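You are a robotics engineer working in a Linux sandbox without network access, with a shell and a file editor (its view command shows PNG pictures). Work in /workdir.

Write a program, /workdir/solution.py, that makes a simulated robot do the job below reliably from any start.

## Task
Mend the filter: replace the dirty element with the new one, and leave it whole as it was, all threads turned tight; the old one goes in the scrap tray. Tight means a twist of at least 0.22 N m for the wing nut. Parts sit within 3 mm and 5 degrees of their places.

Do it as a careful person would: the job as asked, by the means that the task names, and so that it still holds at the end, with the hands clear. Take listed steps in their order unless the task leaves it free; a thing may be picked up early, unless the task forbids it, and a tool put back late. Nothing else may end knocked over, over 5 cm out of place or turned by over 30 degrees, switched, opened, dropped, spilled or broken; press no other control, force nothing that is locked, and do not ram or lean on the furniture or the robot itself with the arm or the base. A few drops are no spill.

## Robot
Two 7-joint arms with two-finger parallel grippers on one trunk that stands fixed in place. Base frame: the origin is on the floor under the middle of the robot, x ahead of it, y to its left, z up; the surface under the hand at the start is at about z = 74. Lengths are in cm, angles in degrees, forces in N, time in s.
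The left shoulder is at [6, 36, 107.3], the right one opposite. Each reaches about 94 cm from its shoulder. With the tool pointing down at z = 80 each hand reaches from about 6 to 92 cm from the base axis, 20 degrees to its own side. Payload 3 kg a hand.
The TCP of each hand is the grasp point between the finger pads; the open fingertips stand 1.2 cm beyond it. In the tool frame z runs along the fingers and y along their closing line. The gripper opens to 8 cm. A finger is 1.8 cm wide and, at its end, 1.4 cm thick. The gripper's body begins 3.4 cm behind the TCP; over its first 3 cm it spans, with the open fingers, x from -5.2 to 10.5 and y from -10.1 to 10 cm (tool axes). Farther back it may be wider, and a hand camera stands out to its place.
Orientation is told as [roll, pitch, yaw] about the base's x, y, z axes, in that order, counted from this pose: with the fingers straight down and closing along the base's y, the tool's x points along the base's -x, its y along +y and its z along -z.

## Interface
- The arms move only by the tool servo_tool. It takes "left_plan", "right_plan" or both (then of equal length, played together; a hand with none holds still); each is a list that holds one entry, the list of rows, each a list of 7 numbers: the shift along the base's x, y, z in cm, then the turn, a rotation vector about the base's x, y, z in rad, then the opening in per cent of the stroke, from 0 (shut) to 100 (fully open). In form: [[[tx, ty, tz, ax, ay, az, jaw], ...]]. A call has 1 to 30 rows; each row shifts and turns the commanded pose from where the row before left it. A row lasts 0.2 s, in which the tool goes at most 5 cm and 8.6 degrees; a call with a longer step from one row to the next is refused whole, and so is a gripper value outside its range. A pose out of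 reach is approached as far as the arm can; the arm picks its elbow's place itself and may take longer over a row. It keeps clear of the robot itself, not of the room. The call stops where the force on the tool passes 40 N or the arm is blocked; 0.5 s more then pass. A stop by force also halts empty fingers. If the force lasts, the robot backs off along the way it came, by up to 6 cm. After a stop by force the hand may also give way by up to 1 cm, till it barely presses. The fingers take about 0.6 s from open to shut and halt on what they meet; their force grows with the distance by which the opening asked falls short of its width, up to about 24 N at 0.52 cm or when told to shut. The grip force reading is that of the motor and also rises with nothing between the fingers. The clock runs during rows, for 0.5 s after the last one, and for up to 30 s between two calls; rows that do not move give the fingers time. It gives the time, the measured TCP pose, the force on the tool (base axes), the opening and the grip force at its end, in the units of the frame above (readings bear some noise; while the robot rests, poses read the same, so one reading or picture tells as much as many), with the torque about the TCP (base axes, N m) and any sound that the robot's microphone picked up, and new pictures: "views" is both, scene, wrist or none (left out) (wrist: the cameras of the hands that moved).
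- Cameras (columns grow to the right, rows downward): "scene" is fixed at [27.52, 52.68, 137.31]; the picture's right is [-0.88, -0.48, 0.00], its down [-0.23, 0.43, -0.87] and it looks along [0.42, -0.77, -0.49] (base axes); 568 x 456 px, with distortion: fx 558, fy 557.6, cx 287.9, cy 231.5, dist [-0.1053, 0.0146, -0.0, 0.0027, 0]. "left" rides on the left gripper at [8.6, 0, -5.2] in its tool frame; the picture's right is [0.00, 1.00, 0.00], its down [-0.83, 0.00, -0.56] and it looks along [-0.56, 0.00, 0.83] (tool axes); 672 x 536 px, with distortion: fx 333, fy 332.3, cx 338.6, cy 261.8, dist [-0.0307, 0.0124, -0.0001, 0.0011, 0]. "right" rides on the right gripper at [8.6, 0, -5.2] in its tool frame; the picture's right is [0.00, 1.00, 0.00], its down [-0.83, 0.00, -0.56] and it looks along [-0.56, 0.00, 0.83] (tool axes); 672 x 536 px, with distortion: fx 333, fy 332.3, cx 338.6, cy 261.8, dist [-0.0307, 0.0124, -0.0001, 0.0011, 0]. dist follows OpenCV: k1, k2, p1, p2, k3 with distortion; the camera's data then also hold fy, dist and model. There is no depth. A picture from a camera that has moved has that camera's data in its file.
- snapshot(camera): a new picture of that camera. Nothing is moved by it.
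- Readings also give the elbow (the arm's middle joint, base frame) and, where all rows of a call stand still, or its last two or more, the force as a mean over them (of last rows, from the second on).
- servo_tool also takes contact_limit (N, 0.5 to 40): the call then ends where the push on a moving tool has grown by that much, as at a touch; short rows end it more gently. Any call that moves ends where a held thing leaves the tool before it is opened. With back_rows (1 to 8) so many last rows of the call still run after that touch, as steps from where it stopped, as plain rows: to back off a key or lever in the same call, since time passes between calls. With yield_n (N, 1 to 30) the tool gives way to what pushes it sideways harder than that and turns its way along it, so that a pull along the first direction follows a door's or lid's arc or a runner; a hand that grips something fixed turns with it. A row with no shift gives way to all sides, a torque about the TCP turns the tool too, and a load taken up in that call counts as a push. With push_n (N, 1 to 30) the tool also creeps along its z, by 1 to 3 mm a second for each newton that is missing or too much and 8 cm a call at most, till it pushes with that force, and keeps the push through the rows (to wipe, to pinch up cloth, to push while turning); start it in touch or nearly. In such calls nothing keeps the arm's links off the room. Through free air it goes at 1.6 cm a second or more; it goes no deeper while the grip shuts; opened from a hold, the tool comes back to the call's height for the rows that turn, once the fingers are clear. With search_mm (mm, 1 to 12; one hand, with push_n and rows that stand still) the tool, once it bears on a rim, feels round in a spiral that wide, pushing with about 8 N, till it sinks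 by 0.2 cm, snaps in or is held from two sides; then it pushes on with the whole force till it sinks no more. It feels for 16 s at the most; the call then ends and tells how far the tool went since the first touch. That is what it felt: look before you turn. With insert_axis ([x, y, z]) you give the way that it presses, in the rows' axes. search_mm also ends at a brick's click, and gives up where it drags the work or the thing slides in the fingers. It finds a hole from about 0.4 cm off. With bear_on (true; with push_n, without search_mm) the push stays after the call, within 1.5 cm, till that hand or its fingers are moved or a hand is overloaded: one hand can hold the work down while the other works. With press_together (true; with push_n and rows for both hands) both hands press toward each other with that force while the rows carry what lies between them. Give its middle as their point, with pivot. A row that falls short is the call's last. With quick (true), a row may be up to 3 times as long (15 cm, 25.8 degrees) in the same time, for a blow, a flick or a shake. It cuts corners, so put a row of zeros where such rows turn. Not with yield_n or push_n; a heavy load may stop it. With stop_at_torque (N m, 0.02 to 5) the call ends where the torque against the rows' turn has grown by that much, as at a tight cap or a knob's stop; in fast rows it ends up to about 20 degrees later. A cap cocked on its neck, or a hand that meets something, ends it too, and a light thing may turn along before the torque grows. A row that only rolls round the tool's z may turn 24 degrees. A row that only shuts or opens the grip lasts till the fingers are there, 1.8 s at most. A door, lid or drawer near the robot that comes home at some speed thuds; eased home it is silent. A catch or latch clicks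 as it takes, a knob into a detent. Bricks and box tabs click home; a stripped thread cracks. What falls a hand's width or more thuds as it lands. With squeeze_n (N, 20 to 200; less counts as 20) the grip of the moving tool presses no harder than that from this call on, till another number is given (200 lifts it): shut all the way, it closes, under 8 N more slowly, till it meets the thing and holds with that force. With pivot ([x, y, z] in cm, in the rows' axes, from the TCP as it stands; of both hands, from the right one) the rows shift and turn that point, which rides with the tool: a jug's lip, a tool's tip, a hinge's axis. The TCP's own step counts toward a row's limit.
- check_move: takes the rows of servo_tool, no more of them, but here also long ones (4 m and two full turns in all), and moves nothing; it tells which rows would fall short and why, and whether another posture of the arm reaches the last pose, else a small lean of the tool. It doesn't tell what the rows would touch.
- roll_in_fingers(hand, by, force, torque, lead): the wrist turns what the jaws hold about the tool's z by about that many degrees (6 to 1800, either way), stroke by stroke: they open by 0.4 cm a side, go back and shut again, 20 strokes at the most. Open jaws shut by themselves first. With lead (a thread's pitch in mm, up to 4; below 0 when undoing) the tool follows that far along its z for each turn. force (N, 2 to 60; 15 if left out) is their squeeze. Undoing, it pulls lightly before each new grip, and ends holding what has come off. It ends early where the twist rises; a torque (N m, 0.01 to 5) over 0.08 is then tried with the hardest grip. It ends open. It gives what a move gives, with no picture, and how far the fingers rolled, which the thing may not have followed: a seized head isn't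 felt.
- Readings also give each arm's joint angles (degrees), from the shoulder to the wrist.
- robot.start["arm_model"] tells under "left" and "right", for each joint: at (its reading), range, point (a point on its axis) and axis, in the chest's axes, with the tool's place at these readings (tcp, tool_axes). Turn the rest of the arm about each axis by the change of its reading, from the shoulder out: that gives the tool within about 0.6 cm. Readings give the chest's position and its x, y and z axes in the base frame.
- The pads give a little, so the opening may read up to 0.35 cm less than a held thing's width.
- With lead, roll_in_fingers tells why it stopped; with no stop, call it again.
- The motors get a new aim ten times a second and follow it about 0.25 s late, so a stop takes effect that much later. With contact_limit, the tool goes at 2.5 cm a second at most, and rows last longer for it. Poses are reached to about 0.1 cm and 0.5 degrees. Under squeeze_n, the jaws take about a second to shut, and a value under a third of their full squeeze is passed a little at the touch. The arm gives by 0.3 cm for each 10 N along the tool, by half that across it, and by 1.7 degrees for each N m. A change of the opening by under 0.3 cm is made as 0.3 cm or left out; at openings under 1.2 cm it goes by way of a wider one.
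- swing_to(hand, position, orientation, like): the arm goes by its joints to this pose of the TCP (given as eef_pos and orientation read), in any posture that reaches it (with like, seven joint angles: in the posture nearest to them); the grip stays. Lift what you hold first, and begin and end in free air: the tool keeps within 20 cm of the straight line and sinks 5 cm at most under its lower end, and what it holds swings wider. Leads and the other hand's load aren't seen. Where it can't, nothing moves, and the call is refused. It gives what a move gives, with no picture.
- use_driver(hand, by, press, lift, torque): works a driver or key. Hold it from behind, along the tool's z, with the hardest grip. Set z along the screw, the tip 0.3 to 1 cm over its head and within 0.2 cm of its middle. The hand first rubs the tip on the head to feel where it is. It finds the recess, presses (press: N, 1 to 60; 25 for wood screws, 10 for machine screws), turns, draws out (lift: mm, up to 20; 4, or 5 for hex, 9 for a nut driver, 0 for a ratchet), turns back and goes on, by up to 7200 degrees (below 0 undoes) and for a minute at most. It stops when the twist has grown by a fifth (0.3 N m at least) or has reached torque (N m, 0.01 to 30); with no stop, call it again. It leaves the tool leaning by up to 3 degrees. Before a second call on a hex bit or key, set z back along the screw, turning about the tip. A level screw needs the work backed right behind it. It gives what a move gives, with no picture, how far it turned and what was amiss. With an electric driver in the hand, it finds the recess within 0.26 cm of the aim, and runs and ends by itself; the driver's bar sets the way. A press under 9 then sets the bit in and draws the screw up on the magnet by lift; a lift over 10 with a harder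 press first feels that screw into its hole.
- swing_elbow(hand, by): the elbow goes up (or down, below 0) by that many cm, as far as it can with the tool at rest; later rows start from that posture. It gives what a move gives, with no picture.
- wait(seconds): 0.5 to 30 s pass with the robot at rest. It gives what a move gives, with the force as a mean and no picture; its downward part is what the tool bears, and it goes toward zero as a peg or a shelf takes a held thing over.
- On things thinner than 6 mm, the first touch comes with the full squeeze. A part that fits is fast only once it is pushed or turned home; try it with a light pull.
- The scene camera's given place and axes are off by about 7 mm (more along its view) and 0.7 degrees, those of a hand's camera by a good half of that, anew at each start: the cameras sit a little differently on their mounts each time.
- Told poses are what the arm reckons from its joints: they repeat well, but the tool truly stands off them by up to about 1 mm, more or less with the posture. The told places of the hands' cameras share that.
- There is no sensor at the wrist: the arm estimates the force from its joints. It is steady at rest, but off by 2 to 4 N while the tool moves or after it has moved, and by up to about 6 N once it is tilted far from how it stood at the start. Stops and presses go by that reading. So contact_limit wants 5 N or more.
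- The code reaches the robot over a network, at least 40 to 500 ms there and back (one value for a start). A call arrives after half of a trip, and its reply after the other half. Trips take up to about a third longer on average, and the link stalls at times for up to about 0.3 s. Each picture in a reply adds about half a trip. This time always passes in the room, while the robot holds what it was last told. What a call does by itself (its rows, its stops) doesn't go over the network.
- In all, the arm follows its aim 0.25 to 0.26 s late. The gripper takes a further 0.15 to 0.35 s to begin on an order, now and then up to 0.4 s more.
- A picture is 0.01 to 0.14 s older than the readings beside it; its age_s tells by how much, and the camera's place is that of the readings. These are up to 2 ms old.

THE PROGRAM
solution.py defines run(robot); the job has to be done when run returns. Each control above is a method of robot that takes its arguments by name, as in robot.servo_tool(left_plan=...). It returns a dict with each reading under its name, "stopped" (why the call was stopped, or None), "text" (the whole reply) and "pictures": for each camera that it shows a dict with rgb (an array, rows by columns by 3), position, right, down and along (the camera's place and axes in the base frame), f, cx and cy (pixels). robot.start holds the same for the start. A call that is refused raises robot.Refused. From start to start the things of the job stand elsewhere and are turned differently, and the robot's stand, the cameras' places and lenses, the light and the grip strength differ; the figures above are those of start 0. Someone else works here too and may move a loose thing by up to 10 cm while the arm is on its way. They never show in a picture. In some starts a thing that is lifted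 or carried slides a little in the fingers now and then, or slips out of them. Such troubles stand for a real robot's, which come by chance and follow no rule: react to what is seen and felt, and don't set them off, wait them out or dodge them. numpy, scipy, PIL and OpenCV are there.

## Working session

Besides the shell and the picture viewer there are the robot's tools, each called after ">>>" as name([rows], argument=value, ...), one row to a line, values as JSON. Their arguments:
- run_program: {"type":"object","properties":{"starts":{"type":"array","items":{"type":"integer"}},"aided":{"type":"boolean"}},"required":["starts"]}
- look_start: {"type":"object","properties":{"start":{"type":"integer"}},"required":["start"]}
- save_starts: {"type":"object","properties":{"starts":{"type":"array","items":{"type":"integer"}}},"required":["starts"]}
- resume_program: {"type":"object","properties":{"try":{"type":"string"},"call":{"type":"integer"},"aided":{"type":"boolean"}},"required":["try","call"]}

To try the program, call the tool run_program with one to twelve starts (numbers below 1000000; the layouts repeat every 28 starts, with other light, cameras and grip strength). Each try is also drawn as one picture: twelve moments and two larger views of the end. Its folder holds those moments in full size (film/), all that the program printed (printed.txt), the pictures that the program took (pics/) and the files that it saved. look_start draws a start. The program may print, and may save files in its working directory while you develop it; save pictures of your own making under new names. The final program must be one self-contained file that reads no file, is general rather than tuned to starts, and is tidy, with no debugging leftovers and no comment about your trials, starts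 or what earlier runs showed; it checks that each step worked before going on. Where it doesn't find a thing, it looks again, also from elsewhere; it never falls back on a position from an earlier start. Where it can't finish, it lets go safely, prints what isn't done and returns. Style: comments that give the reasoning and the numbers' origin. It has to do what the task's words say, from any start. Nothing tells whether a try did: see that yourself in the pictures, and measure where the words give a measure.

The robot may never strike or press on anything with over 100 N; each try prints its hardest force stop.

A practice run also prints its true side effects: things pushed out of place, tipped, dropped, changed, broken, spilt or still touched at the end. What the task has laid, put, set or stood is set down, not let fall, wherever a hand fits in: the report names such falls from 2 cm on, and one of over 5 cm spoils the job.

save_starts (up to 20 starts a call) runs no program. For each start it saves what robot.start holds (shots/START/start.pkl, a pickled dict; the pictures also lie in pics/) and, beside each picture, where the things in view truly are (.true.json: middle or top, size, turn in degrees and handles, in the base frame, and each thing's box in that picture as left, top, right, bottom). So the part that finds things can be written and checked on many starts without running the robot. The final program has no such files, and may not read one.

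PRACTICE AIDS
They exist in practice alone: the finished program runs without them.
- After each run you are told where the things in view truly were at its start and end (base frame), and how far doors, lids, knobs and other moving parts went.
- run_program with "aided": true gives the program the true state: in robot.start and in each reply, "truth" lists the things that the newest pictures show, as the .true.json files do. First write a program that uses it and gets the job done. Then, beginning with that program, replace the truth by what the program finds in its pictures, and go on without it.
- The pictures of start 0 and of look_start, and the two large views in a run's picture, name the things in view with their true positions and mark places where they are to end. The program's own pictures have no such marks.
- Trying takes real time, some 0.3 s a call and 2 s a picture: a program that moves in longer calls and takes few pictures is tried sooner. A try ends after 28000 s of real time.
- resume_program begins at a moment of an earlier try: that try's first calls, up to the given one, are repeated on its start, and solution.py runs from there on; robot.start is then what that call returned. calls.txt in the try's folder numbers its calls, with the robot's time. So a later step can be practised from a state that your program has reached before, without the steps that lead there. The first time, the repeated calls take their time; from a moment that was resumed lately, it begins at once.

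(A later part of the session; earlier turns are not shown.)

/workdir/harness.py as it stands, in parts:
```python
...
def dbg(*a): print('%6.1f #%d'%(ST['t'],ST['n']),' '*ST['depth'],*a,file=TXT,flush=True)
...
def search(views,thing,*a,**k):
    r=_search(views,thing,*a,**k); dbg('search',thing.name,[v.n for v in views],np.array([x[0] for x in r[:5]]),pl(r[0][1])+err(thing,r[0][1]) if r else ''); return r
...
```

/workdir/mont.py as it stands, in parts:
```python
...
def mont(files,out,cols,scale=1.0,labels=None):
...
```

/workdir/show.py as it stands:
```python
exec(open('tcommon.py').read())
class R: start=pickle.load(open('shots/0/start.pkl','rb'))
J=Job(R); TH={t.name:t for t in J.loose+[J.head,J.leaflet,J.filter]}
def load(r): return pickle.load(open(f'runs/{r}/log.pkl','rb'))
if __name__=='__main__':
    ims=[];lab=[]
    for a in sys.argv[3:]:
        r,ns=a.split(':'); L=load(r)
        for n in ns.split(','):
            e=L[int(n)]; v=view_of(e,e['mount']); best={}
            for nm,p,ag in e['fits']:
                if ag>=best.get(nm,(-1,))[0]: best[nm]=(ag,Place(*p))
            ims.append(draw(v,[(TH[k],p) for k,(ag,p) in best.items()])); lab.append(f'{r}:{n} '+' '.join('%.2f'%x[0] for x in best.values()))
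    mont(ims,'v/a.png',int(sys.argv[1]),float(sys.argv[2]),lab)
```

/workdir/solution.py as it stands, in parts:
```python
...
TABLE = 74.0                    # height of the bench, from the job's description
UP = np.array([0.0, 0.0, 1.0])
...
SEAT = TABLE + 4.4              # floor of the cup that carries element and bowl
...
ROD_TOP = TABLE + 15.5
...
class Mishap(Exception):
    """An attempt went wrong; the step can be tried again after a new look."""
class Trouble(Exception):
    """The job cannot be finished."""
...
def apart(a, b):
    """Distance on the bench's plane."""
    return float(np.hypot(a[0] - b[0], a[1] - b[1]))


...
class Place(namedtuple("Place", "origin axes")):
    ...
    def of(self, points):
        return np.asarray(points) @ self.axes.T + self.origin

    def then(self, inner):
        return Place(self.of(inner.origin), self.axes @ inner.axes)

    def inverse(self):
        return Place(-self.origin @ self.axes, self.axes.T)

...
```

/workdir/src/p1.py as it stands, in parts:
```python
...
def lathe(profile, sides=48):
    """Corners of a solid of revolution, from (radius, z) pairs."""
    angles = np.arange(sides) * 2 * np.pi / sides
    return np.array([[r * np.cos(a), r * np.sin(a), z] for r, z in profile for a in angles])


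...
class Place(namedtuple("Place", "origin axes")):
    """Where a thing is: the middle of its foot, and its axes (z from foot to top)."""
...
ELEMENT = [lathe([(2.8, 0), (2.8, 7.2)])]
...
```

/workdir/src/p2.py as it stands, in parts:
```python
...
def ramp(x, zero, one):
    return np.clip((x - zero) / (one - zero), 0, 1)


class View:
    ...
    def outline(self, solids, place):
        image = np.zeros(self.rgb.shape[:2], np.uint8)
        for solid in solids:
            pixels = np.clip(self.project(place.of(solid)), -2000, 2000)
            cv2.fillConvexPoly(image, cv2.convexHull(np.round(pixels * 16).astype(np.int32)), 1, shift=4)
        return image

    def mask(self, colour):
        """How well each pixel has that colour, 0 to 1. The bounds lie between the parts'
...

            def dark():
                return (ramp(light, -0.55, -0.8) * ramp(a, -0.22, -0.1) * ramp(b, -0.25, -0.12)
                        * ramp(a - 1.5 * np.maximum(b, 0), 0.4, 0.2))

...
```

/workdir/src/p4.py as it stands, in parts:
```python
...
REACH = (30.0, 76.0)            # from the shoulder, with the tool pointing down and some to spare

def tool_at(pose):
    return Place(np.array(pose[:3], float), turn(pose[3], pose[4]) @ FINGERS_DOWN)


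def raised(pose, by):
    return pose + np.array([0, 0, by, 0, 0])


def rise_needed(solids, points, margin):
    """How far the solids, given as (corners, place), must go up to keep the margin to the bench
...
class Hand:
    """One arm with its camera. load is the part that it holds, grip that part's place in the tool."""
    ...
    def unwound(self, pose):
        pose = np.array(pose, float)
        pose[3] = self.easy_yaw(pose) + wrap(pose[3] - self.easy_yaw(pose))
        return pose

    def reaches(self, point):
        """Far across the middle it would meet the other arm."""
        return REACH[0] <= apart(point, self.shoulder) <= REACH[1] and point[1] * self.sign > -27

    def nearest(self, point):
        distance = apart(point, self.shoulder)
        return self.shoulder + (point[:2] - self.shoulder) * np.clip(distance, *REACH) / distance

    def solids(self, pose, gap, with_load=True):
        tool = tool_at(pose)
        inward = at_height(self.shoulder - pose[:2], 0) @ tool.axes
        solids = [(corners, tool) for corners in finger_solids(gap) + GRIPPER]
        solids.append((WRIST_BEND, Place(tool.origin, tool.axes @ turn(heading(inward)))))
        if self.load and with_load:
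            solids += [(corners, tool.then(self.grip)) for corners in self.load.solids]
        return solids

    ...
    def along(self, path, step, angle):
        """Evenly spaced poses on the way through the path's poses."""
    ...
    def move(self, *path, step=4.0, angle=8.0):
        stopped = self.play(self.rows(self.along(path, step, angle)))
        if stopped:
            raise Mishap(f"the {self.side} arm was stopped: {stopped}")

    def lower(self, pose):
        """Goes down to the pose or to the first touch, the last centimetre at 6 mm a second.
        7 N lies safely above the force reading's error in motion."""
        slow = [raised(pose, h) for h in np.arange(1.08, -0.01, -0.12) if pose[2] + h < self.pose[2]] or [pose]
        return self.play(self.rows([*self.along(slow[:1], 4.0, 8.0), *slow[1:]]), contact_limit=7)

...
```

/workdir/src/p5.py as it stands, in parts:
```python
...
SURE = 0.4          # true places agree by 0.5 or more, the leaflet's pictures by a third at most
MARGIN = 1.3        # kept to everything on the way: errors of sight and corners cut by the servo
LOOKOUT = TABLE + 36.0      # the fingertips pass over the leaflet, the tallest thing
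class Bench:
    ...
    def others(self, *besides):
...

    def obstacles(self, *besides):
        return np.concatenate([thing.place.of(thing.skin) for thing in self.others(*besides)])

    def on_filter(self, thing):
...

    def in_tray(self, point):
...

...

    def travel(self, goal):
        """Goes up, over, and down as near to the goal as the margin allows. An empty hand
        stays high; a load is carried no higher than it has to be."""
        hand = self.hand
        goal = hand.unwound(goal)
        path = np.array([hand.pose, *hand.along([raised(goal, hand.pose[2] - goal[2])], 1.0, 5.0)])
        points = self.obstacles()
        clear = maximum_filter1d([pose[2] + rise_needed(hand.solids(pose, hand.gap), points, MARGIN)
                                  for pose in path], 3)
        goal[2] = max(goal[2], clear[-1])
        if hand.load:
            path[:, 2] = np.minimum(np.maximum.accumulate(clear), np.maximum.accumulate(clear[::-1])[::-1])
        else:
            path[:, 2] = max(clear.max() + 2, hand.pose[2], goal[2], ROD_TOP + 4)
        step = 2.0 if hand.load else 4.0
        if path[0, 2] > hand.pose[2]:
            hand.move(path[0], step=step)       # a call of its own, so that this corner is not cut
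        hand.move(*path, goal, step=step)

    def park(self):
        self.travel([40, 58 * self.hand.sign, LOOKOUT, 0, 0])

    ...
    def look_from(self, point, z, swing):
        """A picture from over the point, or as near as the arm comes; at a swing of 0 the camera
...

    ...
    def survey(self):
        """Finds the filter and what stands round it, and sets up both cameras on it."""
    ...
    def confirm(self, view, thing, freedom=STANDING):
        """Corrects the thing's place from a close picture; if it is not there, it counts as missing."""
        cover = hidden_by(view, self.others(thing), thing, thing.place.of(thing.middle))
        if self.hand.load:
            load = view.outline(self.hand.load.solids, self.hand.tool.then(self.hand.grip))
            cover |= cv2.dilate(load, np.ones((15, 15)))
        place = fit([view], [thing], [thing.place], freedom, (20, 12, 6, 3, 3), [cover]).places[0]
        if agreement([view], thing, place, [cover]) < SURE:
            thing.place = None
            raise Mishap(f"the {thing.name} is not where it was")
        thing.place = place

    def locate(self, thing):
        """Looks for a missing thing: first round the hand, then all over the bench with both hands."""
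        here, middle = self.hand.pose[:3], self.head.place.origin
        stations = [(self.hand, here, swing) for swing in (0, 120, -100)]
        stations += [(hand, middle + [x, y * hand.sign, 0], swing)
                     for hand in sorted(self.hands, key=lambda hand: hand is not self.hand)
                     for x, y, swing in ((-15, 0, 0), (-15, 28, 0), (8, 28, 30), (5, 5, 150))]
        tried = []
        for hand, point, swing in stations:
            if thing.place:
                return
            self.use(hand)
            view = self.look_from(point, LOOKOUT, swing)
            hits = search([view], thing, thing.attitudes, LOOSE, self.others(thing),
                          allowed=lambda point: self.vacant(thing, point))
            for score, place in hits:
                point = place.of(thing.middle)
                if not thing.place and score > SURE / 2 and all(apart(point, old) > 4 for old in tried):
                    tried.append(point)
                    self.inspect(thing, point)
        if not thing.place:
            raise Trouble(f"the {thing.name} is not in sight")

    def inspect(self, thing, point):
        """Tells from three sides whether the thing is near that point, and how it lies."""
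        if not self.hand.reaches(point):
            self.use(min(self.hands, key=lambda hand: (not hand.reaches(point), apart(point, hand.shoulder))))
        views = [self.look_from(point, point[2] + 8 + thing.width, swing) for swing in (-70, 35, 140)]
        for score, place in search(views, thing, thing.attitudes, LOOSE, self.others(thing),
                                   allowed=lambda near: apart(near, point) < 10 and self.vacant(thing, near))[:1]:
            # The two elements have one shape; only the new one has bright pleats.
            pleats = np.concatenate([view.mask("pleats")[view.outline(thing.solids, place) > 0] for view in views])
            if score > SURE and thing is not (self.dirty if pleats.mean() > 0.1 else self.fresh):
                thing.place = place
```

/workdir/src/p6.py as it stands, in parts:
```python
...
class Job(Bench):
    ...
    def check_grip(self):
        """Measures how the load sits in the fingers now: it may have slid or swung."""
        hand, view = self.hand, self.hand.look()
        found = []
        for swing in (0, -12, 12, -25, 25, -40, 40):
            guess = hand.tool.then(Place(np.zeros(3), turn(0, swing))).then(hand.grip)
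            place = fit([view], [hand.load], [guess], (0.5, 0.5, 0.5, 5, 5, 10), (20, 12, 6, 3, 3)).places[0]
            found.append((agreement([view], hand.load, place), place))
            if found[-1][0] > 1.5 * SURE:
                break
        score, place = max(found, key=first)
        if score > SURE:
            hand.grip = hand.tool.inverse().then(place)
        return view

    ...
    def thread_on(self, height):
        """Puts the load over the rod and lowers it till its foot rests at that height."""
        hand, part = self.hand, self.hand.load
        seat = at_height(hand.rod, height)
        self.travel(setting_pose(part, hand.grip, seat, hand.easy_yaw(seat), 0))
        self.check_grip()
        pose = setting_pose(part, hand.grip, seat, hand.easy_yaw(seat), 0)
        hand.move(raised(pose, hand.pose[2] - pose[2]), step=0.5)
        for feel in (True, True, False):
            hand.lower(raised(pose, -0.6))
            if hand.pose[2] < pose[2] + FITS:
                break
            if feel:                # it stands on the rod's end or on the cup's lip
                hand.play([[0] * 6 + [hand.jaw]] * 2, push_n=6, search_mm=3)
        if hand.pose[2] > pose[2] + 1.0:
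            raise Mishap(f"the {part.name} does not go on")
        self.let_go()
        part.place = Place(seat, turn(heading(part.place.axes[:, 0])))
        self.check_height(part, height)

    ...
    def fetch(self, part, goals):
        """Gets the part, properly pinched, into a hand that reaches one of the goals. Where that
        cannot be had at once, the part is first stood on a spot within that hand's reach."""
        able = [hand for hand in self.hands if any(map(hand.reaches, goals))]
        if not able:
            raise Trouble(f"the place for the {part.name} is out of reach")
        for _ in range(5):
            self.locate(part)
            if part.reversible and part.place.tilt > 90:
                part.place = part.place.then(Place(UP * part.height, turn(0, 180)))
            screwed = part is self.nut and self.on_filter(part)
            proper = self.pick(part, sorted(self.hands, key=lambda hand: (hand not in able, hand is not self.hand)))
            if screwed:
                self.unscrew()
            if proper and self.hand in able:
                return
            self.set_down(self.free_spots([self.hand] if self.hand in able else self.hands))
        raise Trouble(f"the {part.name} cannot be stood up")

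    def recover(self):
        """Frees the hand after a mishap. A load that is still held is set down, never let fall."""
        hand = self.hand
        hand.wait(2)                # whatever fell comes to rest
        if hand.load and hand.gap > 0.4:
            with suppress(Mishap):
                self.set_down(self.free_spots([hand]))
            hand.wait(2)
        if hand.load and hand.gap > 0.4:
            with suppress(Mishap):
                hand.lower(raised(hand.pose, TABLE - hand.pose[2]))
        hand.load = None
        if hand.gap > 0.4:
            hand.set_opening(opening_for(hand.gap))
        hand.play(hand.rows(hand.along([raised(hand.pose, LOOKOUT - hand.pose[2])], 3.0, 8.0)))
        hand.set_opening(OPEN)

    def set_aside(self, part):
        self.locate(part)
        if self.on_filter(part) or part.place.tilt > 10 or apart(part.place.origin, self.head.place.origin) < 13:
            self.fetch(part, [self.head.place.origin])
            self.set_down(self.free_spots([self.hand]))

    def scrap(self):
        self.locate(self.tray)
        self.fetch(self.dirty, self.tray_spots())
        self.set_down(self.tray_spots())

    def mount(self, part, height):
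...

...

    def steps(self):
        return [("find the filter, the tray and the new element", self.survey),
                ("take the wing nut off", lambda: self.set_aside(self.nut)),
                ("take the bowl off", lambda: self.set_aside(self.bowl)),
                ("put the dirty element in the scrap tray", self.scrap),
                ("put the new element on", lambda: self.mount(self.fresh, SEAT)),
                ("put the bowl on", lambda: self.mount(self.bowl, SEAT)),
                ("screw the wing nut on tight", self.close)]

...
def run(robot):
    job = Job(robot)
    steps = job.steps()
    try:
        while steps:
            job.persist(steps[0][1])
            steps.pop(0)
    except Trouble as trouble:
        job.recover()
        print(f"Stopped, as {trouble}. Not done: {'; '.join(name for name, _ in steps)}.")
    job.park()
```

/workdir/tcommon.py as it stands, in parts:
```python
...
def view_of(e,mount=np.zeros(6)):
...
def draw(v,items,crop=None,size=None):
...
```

View /workdir/v/a.png

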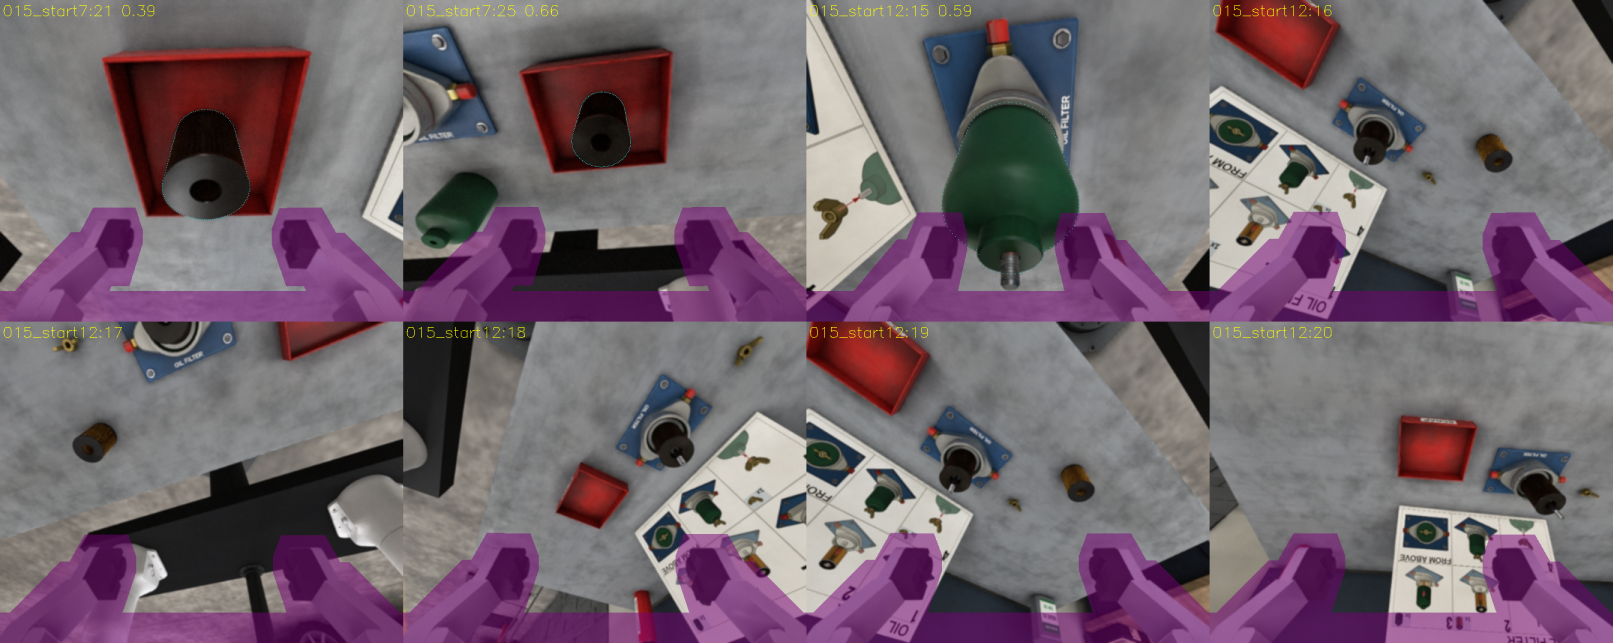

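```bash
cd /workdir && grep -B3 -A1 'first touch' runs/015_*/dbg.txt | cut -c10-200; grep calibrate runs/015_*/dbg.txt | sed 's/dbg.*calibrate//; s/true.*//' | cut -c10-; python3 - <<'E'
import re,glob,numpy as np
D={}
for f in glob.glob('runs/015_*/dbg.txt'):
    for l in open(f):
        m=re.search(r'>confirm (\w+ \w+|bowl) pic \d+ ag ([\d.]+) \[.* (\d+)\.\d* *\] tilt',l)
        if m: D.setdefault((m[1],m[3]),[]).append(float(m[2]))
        m=re.search(r'>check_grip pic \d+ ag ([\d.]+).*gap (\d)',l)
        if m: D.setdefault(('grip',m[2]),[]).append(float(m[1]))
for k,v in sorted(D.items()): print(k,len(v),sorted(v)[:5],np.median(v))
E
```

```text
start3/dbg.txt- 234.8 #149  thread_on 78.4
start3/dbg.txt- 239.9 #152    >check_grip pic 24 ag 0.87 lean 0.0 grip [-0.17 -0.07  7.8 ] gap 5.55 ERR [ 0.02 -0.01 -0.05] true tilt 0 yaw -114.0
start3/dbg.txt- 246.8 #154    >lower touch [ 66.98  -4.79  86.5  -78.7    0.  ] over aim 0.89 F [ 0.1 -3.2 -1.7]
start3/dbg.txt: 263.1 #155   !! servo_tool the left tool went since the first touch: [-0.04, -0.15, -0.08] | stopped in row 2 (left hand): it sank and bears again, or is held from two sides; 
start3/dbg.txt- 265.0 #156    >lower touch [ 67.03  -4.89  86.14 -78.8    0.2 ] over aim 0.53 F [-0.1 -0.5 -0.9]

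start5/dbg.txt- 292.4 #189  thread_on 88.9
start5/dbg.txt- 296.8 #192    >check_grip pic 32 ag 0.84 lean -0.8 grip [-0.09  0.    1.53] gap 1.77 ERR [-0.    0.01  0.01] true tilt 0 yaw -72.0
start5/dbg.txt- 299.6 #194    >lower touch [ 57.1   10.07  90.79 -71.9    0.3 ] over aim 0.94 F [-0.7  0.   2.1]
start5/dbg.txt: 305.1 #195   !! servo_tool the left tool went since the first touch: [-0.06, 0.02, -0.24] | stopped in row 2 (left hand): it sank and bears again, or is held from two sides; t
start5/dbg.txt- 306.7 #196    >lower touch [ 57.03  10.1   90.51 -71.8    0.1 ] over aim 0.66 F [ 0.4 -0.7  2. ]

start9/dbg.txt- 286.3 #169  thread_on 78.4
start9/dbg.txt- 291.5 #172    >check_grip pic 28 ag 0.94 lean 0.2 grip [-0.02 -0.06  9.88] gap 2.9 ERR [-0.06 -0.1  -0.08] true tilt 0 yaw -90.0
start9/dbg.txt- 299.0 #174    >lower touch [ 51.96   5.    88.81 -79.3    0.1 ] over aim 1.11 F [-1.6 -0.3 -0.6]
start9/dbg.txt: 301.6 #175   !! servo_tool the left tool went since the first touch: [0.06, 0.05, -0.55] | stopped in row 2 (left hand): it sank and bears again, or is held from two sides; th
start9/dbg.txt- 303.3 #176    >lower touch [ 52.05   5.01  88.19 -79.3   -0.1 ] over aim 0.49 F [-0.8 -0.6  1.2]

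start9/dbg.txt- 321.5 #190  thread_on 88.9
start9/dbg.txt- 326.4 #193    >check_grip pic 32 ag 0.00 lean -0.3 grip [-0.04  0.04  1.56] gap 0.35 ERR [ 0.51 -2.65  1.73] true tilt 4 yaw -78.0
start9/dbg.txt- 329.7 #195    >lower touch [ 51.94   5.06  90.92 -79.3    0.1 ] over aim 1.06 F [-0.6 -0.7 -0.3]
start9/dbg.txt: 347.1 #196   !! servo_tool the left tool went since the first touch: [-0.04, 0.47, -0.28]
start9/dbg.txt- 348.4 #197    >lower touch [ 51.98   5.17  90.62 -78.9    0.3 ] over aim 0.76 F [-0.3  0.2  0.1]
start0/ left [72.03 -9.92 88.2 ] ag 0.64 mount [-0.42  0.35  0.18] ERR [ 0.03  0.08 -0.  ] 
start0/ right [ 72.03 -10.06  88.2 ] ag 0.61 mount [-0.02 -0.15  0.98] ERR [ 0.03 -0.06  0.  ] 
start1/ right [71.97 10.   88.2 ] ag 0.63 mount [-0.21  0.21  0.32] ERR [-0.03 -0.   -0.  ] 
start1/ left [71.91  9.93 88.2 ] ag 0.61 mount [ 0.1  -0.18  0.17] ERR [-0.09 -0.07  0.  ] 
start10/ right [57.11  4.97 88.2 ] ag 0.62 mount [-0.04 -0.14  0.87] ERR [ 0.11 -0.03  0.  ] 
start10/ left [56.98  5.06 88.2 ] ag 0.60 mount [-0.04  0.23  0.13] ERR [-0.02  0.06 -0.  ] 
start11/ right [57.    0.01 88.2 ] ag 0.62 mount [-0.24 -0.08 -0.39] ERR [ 0.    0.01 -0.  ] 
start11/ left [56.91 -0.01 88.2 ] ag 0.62 mount [ 0.15  0.11 -0.57] ERR [-0.09 -0.01 -0.  ] 
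start12/ left [57.01 -4.99 88.2 ] ag 0.61 mount [ 0.13 -0.09 -0.04] ERR [0.01 0.01 0.  ] 
start12/ right [56.92 -5.   88.2 ] ag 0.62 mount [-0.13 -0.3   0.21] ERR [-0.08 -0.    0.  ] 
start3/ left [67.   -4.96 88.2 ] ag 0.61 mount [-0.16  0.17  0.58] ERR [-0.    0.04  0.  ] 
start3/ right [67.02 -5.04 88.2 ] ag 0.62 mount [-0.32 -0.19  0.44] ERR [ 0.02 -0.04  0.  ] 
start4/ left [67.04 -9.96 88.2 ] ag 0.63 mount [ 0.02 -0.28  0.45] ERR [0.04 0.04 0.  ] 
start4/ right [66.99 -9.95 88.2 ] ag 0.62 mount [ 0.02 -0.06 -0.14] ERR [-0.01  0.05 -0.  ] 
start5/ right [56.88 10.04 88.2 ] ag 0.60 mount [0.2  0.17 0.5 ] ERR [-0.12  0.04  0.  ] 
start5/ left [57.04  9.98 88.2 ] ag 0.60 mount [-0.63 -0.09  0.61] ERR [ 0.04 -0.02  0.  ] 
start6/ left [56.99 -5.02 88.2 ] ag 0.60 mount [-0.19  0.08  0.89] ERR [-0.01 -0.02  0.  ] 
start6/ right [57.01 -4.98 88.2 ] ag 0.62 mount [-0.16  0.1   0.55] ERR [0.01 0.02 0.  ] 
start7/ right [61.99  5.01 88.2 ] ag 0.59 mount [-0.17 -0.01 -0.2 ] ERR [-0.01  0.01 -0.  ] 
start7/ left [62.03  5.   88.2 ] ag 0.61 mount [-0.15 -0.15 -0.12] ERR [0.03 0.   0.  ] 
start8/ right [71.95  9.99 88.2 ] ag 0.65 mount [ 0.04 -0.03 -0.21] ERR [-0.05 -0.01 -0.  ] 
start8/ left [71.99 10.01 88.2 ] ag 0.59 mount [-0.13  0.25  1.45] ERR [-0.01  0.01  0.  ] 
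start9/ right [51.93  5.   88.2 ] ag 0.61 mount [-0.41 -0.17 -0.2 ] ERR [-0.07 -0.    0.  ] 
start9/ left [51.94  5.   88.2 ] ag 0.62 mount [-0.16 -0.17 -0.12] ERR [-0.06  0.    0.  ] 
('bowl', '74') 31 [0.54, 0.62, 0.68, 0.71, 0.71] 0.82
('bowl', '78') 34 [0.5, 0.55, 0.55, 0.57, 0.58] 0.69
('dirty element', '74') 12 [0.41, 0.43, 0.44, 0.46, 0.47] 0.5
('dirty element', '78') 22 [0.46, 0.53, 0.54, 0.55, 0.55] 0.625
('grip', '0') 1 [0.0] 0.0
('grip', '1') 22 [0.76, 0.78, 0.81, 0.81, 0.81] 0.855
('grip', '2') 21 [0.75, 0.77, 0.82, 0.85, 0.86] 0.9
('grip', '5') 23 [0.04, 0.04, 0.05, 0.08, 0.08] 0.87
('new element', '74') 26 [0.58, 0.59, 0.59, 0.6, 0.6] 0.81
('new element', '78') 10 [0.55, 0.63, 0.71, 0.73, 0.74] 0.755
('scrap tray', '74') 11 [0.69, 0.69, 0.7, 0.72, 0.72] 0.75
('wing nut', '74') 34 [0.73, 0.75, 0.76, 0.77, 0.77] 0.8
('wing nut', '88') 64 [0.69, 0.71, 0.72, 0.72, 0.72] 0.78
```

```bash
cd /workdir && cat > t_m.py <<'E'
from show import *
ims=[];ms=[]
for r,n in (('015_start7',21),('015_start8',21),('015_start5',19),('015_start9',20),('015_start10',23),('015_start9',32)):
    e=load(r)[n]; v=view_of(e,e['mount']); nm,p,ag=max([f for f in e['fits'] if 'tray' not in f[0]],key=lambda f:f[2]); th=TH[nm]
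    ims.append(draw(v,[(th,Place(*p))])); ms.append(cv2.cvtColor((v.mask(th.colour)*255).astype(np.uint8),8))
    lg=np.log(v.rgb+.03); F=np.dstack([lg[...,0]-lg[...,1],lg[...,1]-lg[...,2],lg.max(2)]); P=Place(*p)
    o=v.outline(ELEMENT,P); a=cv2.erode(o,np.ones((7,7))); c=v.outline([lathe([(2.8,7.2)])],P); ring=(cv2.dilate(o,np.ones((15,15)))>cv2.dilate(o,np.ones((5,5))))&(v.blind==0)
    print(r,n,round(ag,2),'side',np.percentile(F[(a>0)&(c==0)],[10,90],axis=0).T.ravel(),'ring',np.percentile(F[ring],[10,90],axis=0).T.ravel())
mont(ims+ms,'v/a.png',6,.45)
E
python3 t_m.py
```

```text
015_start7 21 0.39 side [ 0.42  0.74  0.17  0.51 -2.14 -1.49] ring [ 0.    1.81 -0.02  0.17 -0.66  0.15]
015_start8 21 0.47 side [ 0.32  0.67  0.1   0.46 -2.39 -1.52] ring [ 0.58  1.96  0.    0.25 -1.37  0.06]
015_start5 19 0.67 side [ 0.2   0.63  0.1   0.53 -2.2  -1.26] ring [-0.02  0.97 -0.03  0.11 -0.87  0.46]
015_start9 20 0.5 side [ 0.4   0.69  0.17  0.45 -2.29 -1.63] ring [-0.01  1.68 -0.02  0.15 -0.84  0.28]
015_start10 23 0.77 side [ 0.37  0.54  0.72  1.16 -0.86 -0.01] ring [-0.01  0.04  0.    0.13 -0.59  0.42]
015_start9 32 0.07 side [-0.42  1.48 -0.    0.83 -0.94  0.05] ring [-0.51  1.4  -0.01  0.49 -0.97  0.22]
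```

View /workdir/v/a.png

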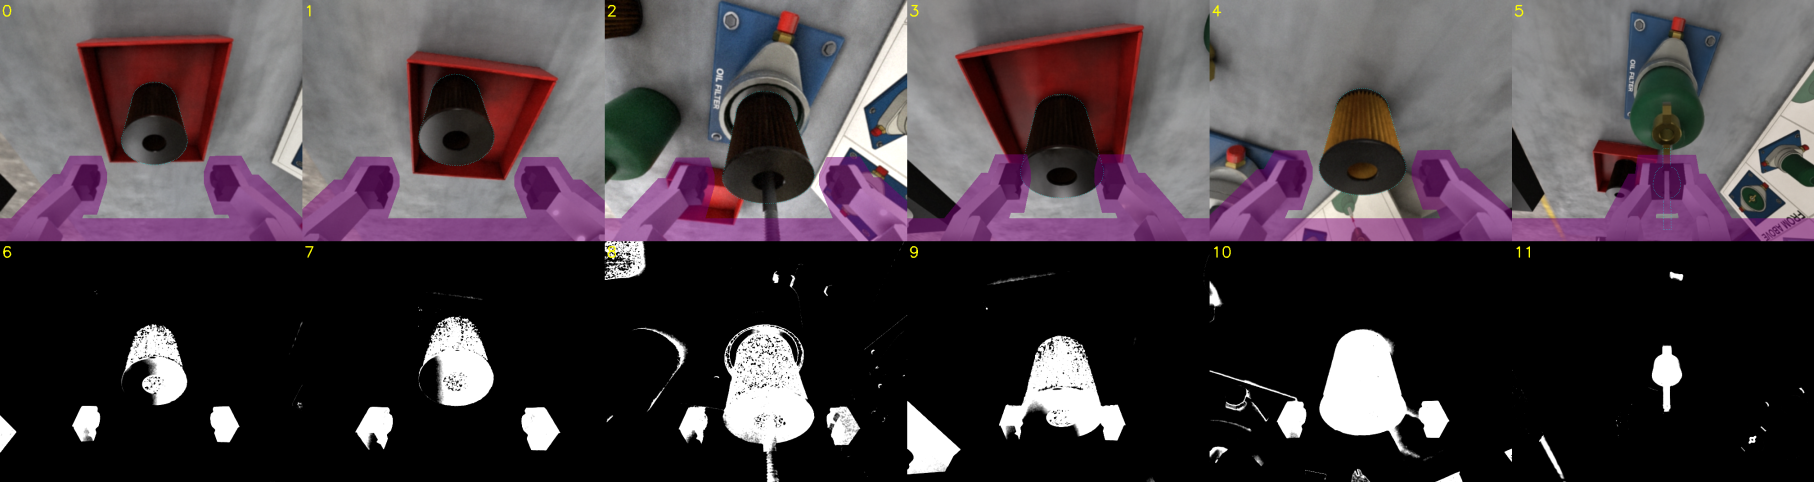

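```bash
cd /workdir && python3 - <<'E'
def sub(f,*pairs):
    s=open(f).read()
    for a,b in zip(pairs[::2],pairs[1::2]):
        if isinstance(a,tuple): i=s.index(a[0]); j=s.index(a[1],i); s=s[:i]+b+s[j:]
        else: assert a in s,a; s=s.replace(a,b)
    open(f,'w').write(s)
import inspect
open('ed.py','w').write('''def sub(f,*pairs):
    s=open(f).read()
    for a,b in zip(pairs[::2],pairs[1::2]):
        if isinstance(a,tuple): i=s.index(a[0]); j=s.index(a[1],i); s=s[:i]+b+s[j:]
        else: assert a in s,a; s=s.replace(a,b)
    open(f,'w').write(s)
''')
sub('src/p2.py','''            def dark():
''','''            def dark():             # the darker a pixel, the less its hue can be trusted
''',"ramp(a - 1.5 * np.maximum(b, 0), 0.4, 0.2))","ramp(a - 1.5 * np.maximum(b, 0) - 0.4 * ramp(light, -1.2, -1.7), 0.4, 0.2))")
sub('src/p4.py',('    def nearest','    def solids'),'''    def nearest(self, point):
        way = np.array([point[0], max(point[1] * self.sign, -ACROSS) * self.sign]) - self.shoulder
        return self.shoulder + way * np.clip(np.linalg.norm(way), *REACH) / np.linalg.norm(way)

''','''        """Far across the middle it would meet the other arm."""
''','','> -27','>= -ACROSS','\n\n\ndef tool_at','\nACROSS = 27.0                   # farther over the middle a hand would meet the parked one\n\n\ndef tool_at')
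sub('src/p5.py',('    def travel','    def park'),'''    def route(self, *poses):
        """The way through the poses in steps of a centimetre, at the lowest heights that are
        clear; it rises once and sinks once."""
        hand, points = self.hand, self.obstacles()
        path = np.array([hand.pose, *hand.along([raised(p, hand.pose[2] - p[2]) for p in poses], 1.0, 5.0)])
        clear = maximum_filter1d([pose[2] + rise_needed(hand.solids(pose, hand.gap), points, MARGIN)
                                  for pose in path], 3)
        path[:, 2] = np.minimum(np.maximum.accumulate(clear), np.maximum.accumulate(clear[::-1])[::-1])
        return path

    def travel(self, goal):
        """Goes up, over, and down as near to the goal as the margin allows. An empty hand stays
        high. A load is carried low, and where it has to be high, rather beside the filter than
        in front of it, from where it would tumble off the bench."""
        hand, goal = self.hand, self.hand.unwound(goal)
        path = self.route(goal)
        goal[2] = max(goal[2], path[-1, 2])
        if not hand.load:
            path[:, 2] = max(path[:, 2].max() + 2, hand.pose[2], goal[2], ROD_TOP + 4)
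        elif apart(goal, hand.pose) > 5:
            x, y, _ = self.head.place.origin
            bends = [np.array([x, y + side, *(hand.pose + goal)[2:] / 2]) for side in (-12, 12)]
            path = min([path] + [self.route(bend, goal) for bend in bends if hand.reaches(bend)],
                       key=lambda way: (2 + (way[:, 2] - way[:, 2].min()) * np.clip(x - way[:, 0], 1, 6)).sum())
        step = 2.0 if hand.load else 4.0
        if path[0, 2] > hand.pose[2]:
            hand.move(path[0], step=step)       # a call of its own, so that this corner is not cut
        hand.move(*path, goal, step=step)

''',"MARGIN = 1.3","LIKELY = 0.22       # enough where the thing is expected; glare can halve the agreement\nMARGIN = 1.3",
"place, [cover]) < SURE","place, [cover]) < LIKELY","score > SURE / 2","score > LIKELY",
"    def inspect(",'''    def take_stock(self):
        """Finds what is missing, and sees that nothing else has been knocked away."""
        for thing in sorted(self.loose, key=lambda thing: bool(thing.place)):
            if thing.place and not self.on_filter(thing):
                with suppress(Mishap):
                    self.confirm(self.look_from(thing.place.origin, LOOKOUT - 10, 0), thing)
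            self.locate(thing)

    def inspect(''')
sub('src/p6.py','''        if score > SURE:
            hand.grip = hand.tool.inverse().then(place)
''','''        if score < LIKELY:          # it hangs by an end, so reckon with it being lower
            hand.grip = Place(hand.grip.origin + 2 * UP, hand.grip.axes)
            raise Mishap(f"the {hand.load.name} has slid")
        hand.grip = hand.tool.inverse().then(place)
''',"found[-1][0] > 1.5 * SURE","found[-1][0] > SURE",
"if hand.pose[2] > pose[2] + 1.0:","if hand.pose[2] > pose[2] + min(1.0, ROD_TOP - height - 0.3):",
'''                hand.lower(raised(hand.pose, TABLE - hand.pose[2]))
''','''                while hand.pose[2] > TABLE and not hand.lower(raised(hand.pose, -1.2)):
                    pass
''','''        self.locate(part)
        if self.on_filter(part) or''','''        if self.on_filter(part) or''','''        self.locate(self.tray)
        self.fetch''','''        self.fetch''',
('    def steps','def run'),'''    def review(self):
        self.take_stock()
        if not self.in_tray(self.dirty.place.of(self.dirty.middle)):
            self.scrap()

    def steps(self):
        return [("take the wing nut off", lambda: self.set_aside(self.nut)),
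                ("take the bowl off", lambda: self.set_aside(self.bowl)),
                ("put the dirty element in the scrap tray", self.scrap),
                ("put the new element on", lambda: self.mount(self.fresh, SEAT)),
                ("put the bowl on", lambda: self.mount(self.bowl, SEAT)),
                ("screw the wing nut on tight", self.close),
                ("see that the dirty element is still in the tray", self.review)]

    def persist(self, step):
        for attempt in range(8):
            try:
                if attempt:
                    self.take_stock()
                return step()
            except Mishap as mishap:
                print(f"Trying again: {mishap}.")
                self.recover()
        raise Trouble("too many attempts failed")


''','''    try:
        while steps:''','''    try:
        job.survey()
        while steps:''',"except Trouble as trouble","except (Trouble, Mishap, robot.Refused) as trouble","    job.park()","    with suppress(Mishap):\n        job.park()")
sub('src/p5.py',"np.concatenate([thing.place.of(thing.skin) for thing in self.others(*besides)])","np.concatenate([np.zeros((0, 3))] + [thing.place.of(thing.skin) for thing in self.others(*besides)])")
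E
cat > force.py <<'E'

# ---- forced drops (test only): open the jaws in the high part of a carry
_play=Hand.play; FD={'rng':None,'left':4,'last':None}
def play(s,rows,**k):
    j=ST['job']
    if FD['rng'] is None: FD['rng']=np.random.default_rng(int(abs(s.pose[0]*100+s.pose[1]*1e4))+SEED)
    if s.load and FD['left'] and not k and len(rows)>5 and s.load.name in WHICH:
        P=s.pose[:3]+np.cumsum(np.array(rows)[:,:3],0); d=np.hypot(*(P-j.head.place.origin)[:,:2].T)
        c=np.flatnonzero((d>1.0)&(d<10))
        key=(s.load.name,d[0]<1)
        if len(c) and min(d[0],d[-1])<1 and FD['last']!=key and FD['rng'].random()<PROB:
            i=max(FD['rng'].choice(c)-1,0); FD['left']-=1; FD['last']=key; dbg('FORCED DROP',s.load.name,P[i],'%.1f'%d[i])
            rows=[list(r) for r in rows[:i+4]]
            for r in rows[i:]: r[6]=min(100,float(s.gap)*12.5+20)
            rows+=[[0]*6+[rows[-1][6]]]*2+[[0]*7]*2
    return _play(s,rows,**k)
Hand.play=play
E
cat > build.sh <<'E'
#!/bin/bash
# build.sh            -> final;  build.sh t -> with logging;  build.sh f "names" prob seed -> forced drops
cat src/p*.py > solution.py
[ -n "$1" ] && cat harness.py >> solution.py
[ "$1" = f ] && { echo "WHICH='$2'; PROB=$3; SEED=$4" >> solution.py; cat force.py >> solution.py; }
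python3 -m py_compile solution.py
E
chmod +x build.sh
./build.sh f "wing nut,bowl,dirty element,new element" 0.6 1
```

```text
(no output)
```

>>> run_program(starts=[13,14,15,16,17,18], aided=true)

```text
start 13: the program ran to its end; ended at 643 s after 321 calls; force stops 0; side effects: none; picture: runs/016_start13/film.png
truly, at the start (base frame, cm): new element middle [54.7, 2.2, 77.6], turned 140.0 degrees; filter bowl middle [67.0, 0.0, 83.3], turned -90.0 degrees; wing nut middle [67.0, 0.0, 89.4], turned -90.0 degrees; scrap tray top [62.0, -23.0, 74.4], turned -90.0 degrees; scrap tray middle [62.0, -23.0, 75.7], turned -90.0 degrees
truly, at the end (base frame, cm): filter bowl middle [67.0, -0.1, 83.3], turned -86.0 degrees; wing nut middle [39.2, 20.1, 74.9], turned 46.0 degrees; dirty element middle [62.0, -23.0, 78.0], turned -120.0 degrees; scrap tray top [62.0, -23.0, 74.4], turned -90.0 degrees
Trying again: the bowl slipped.
Trying again: the dirty element slipped.
Trying again: the wing nut slipped.
Stopped, as the wing nut is not in sight. Not done: screw the wing nut on tight; see that the dirty element is still in the tray.
t 642.5 pics 69 cpu 17

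start 14: the program ran to its end; ended at 510 s after 324 calls; force stops 0; side effects: none; picture: runs/016_start14/film.png
truly, at the start (base frame, cm): new element middle [64.9, 22.0, 77.6], turned -15.0 degrees; filter bowl middle [72.0, 5.0, 83.3], turned -90.0 degrees; wing nut middle [72.0, 5.0, 89.4], turned -90.0 degrees; scrap tray top [67.0, -18.0, 74.4], turned -90.0 degrees; scrap tray middle [67.0, -18.0, 75.7], turned -90.0 degrees
truly, at the end (base frame, cm): filter bowl middle [72.0, 5.0, 83.3], turned -99.0 degrees; wing nut middle [75.9, 45.4, 74.9], turned -56.0 degrees; dirty element middle [67.0, -18.0, 78.0], turned -115.0 degrees; scrap tray top [67.0, -18.0, 74.4], turned -90.0 degrees
Trying again: the wing nut slipped.
Trying again: the wing nut is not where it was.
Trying again: the wing nut is not where it was.
Trying again: the left arm was stopped: out of reach.
Trying again: the left arm was stopped: out of reach.
Trying again: the wing nut is not where it was.
Trying again: the left arm was stopped: out of reach.
Trying again: the left arm was stopped: out of reach.
Stopped, as too many attempts failed. Not done: screw the wing nut on tight; see that the dirty element is still in the tray.
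t 510.0 pics 61 cpu 16

start 15: the program ran to its end; ended at 666 s after 380 calls; force stops 0; side effects: none; picture: runs/016_start15/film.png
truly, at the start (base frame, cm): new element middle [54.2, 18.3, 77.6], turned 111.0 degrees; filter bowl middle [62.0, 0.0, 83.3], turned -90.0 degrees; wing nut middle [62.0, 0.0, 89.4], turned -90.0 degrees; scrap tray top [57.0, -23.0, 74.4], turned -90.0 degrees; scrap tray middle [57.0, -23.0, 75.7], turned -90.0 degrees
truly, at the end (base frame, cm): filter bowl middle [62.1, 0.1, 83.3], turned -79.0 degrees; wing nut middle [62.0, 0.0, 89.4], turned -113.0 degrees; dirty element middle [56.9, -22.9, 78.0], turned -111.0 degrees; scrap tray top [57.0, -23.0, 74.4], turned -90.0 degrees
Trying again: the new element slipped.
Trying again: the wing nut slipped.
t 666.0 pics 62 cpu 17

start 16: the program ran to its end; ended at 486 s after 298 calls; force stops 0; side effects: none; picture: runs/016_start16/film.png
truly, at the start (base frame, cm): new element middle [50.9, 28.0, 77.6], turned 75.0 degrees; filter bowl middle [62.0, 5.0, 83.3], turned -90.0 degrees; wing nut middle [62.0, 5.0, 89.4], turned -90.0 degrees; scrap tray top [57.0, -18.0, 74.4], turned -90.0 degrees; scrap tray middle [57.0, -18.0, 75.7], turned -90.0 degrees; leaflet middle [83.3, 8.5, 87.3], turned -71.0 degrees
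truly, at the end (base frame, cm): filter bowl middle [62.0, 5.0, 83.3], turned -85.0 degrees; wing nut middle [62.0, 5.0, 89.4], turned -75.0 degrees; dirty element middle [56.9, -18.0, 78.0], turned -110.0 degrees; scrap tray top [57.0, -18.0, 74.4], turned -90.0 degrees
Trying again: the wing nut slipped.
t 486.1 pics 47 cpu 13

start 17: the program ran to its end; ended at 590 s after 311 calls; force stops 0; side effects: none; picture: runs/016_start17/film.png
truly, at the start (base frame, cm): new element middle [58.6, 25.5, 77.6], turned -168.0 degrees; filter bowl middle [62.0, 0.0, 83.3], turned -90.0 degrees; wing nut middle [62.0, 0.0, 89.4], turned -90.0 degrees; scrap tray top [57.0, -23.0, 74.4], turned -90.0 degrees; scrap tray middle [57.0, -23.0, 75.7], turned -90.0 degrees
truly, at the end (base frame, cm): new element middle [62.0, 0.1, 82.0], turned 136.0 degrees; filter bowl middle [79.1, -3.3, 78.6], turned -85.0 degrees; wing nut middle [74.0, -18.1, 75.2], turned -119.0 degrees; dirty element middle [57.1, -23.0, 78.0], turned -110.0 degrees; scrap tray top [57.0, -23.0, 74.4], turned -90.0 degrees
Trying again: the new element slipped.
Trying again: the new element has moved.
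Trying again: the new element slipped.
Trying again: the bowl slipped.
Stopped, as no hand can get at the bowl. Not done: put the bowl on; screw the wing nut on tight; see that the dirty element is still in the tray.
t 589.9 pics 66 cpu 18

start 18: the program ran to its end; ended at 366 s after 211 calls; force stops 0; side effects: none; picture: runs/016_start18/film.png
truly, at the start (base frame, cm): new element middle [41.1, 15.5, 77.6], turned 84.0 degrees; filter bowl middle [57.0, 5.0, 83.3], turned -90.0 degrees; wing nut middle [57.0, 5.0, 89.4], turned -90.0 degrees; scrap tray top [52.0, -18.0, 74.4], turned -90.0 degrees; scrap tray middle [52.0, -18.0, 75.7], turned -90.0 degrees
truly, at the end (base frame, cm): new element middle [57.2, 22.2, 76.9], turned -179.0 degrees; filter bowl middle [65.0, 23.1, 78.9], turned -71.0 degrees; dirty element middle [51.7, -18.0, 78.0], turned -108.0 degrees; scrap tray top [52.0, -18.0, 74.4], turned -90.0 degrees
Trying again: the new element is not where it was.
Trying again: the new element slipped.
Stopped, as no hand can get at the new element. Not done: put the new element on; put the bowl on; screw the wing nut on tight; see that the dirty element is still in the tray.
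t 365.8 pics 41 cpu 13
```

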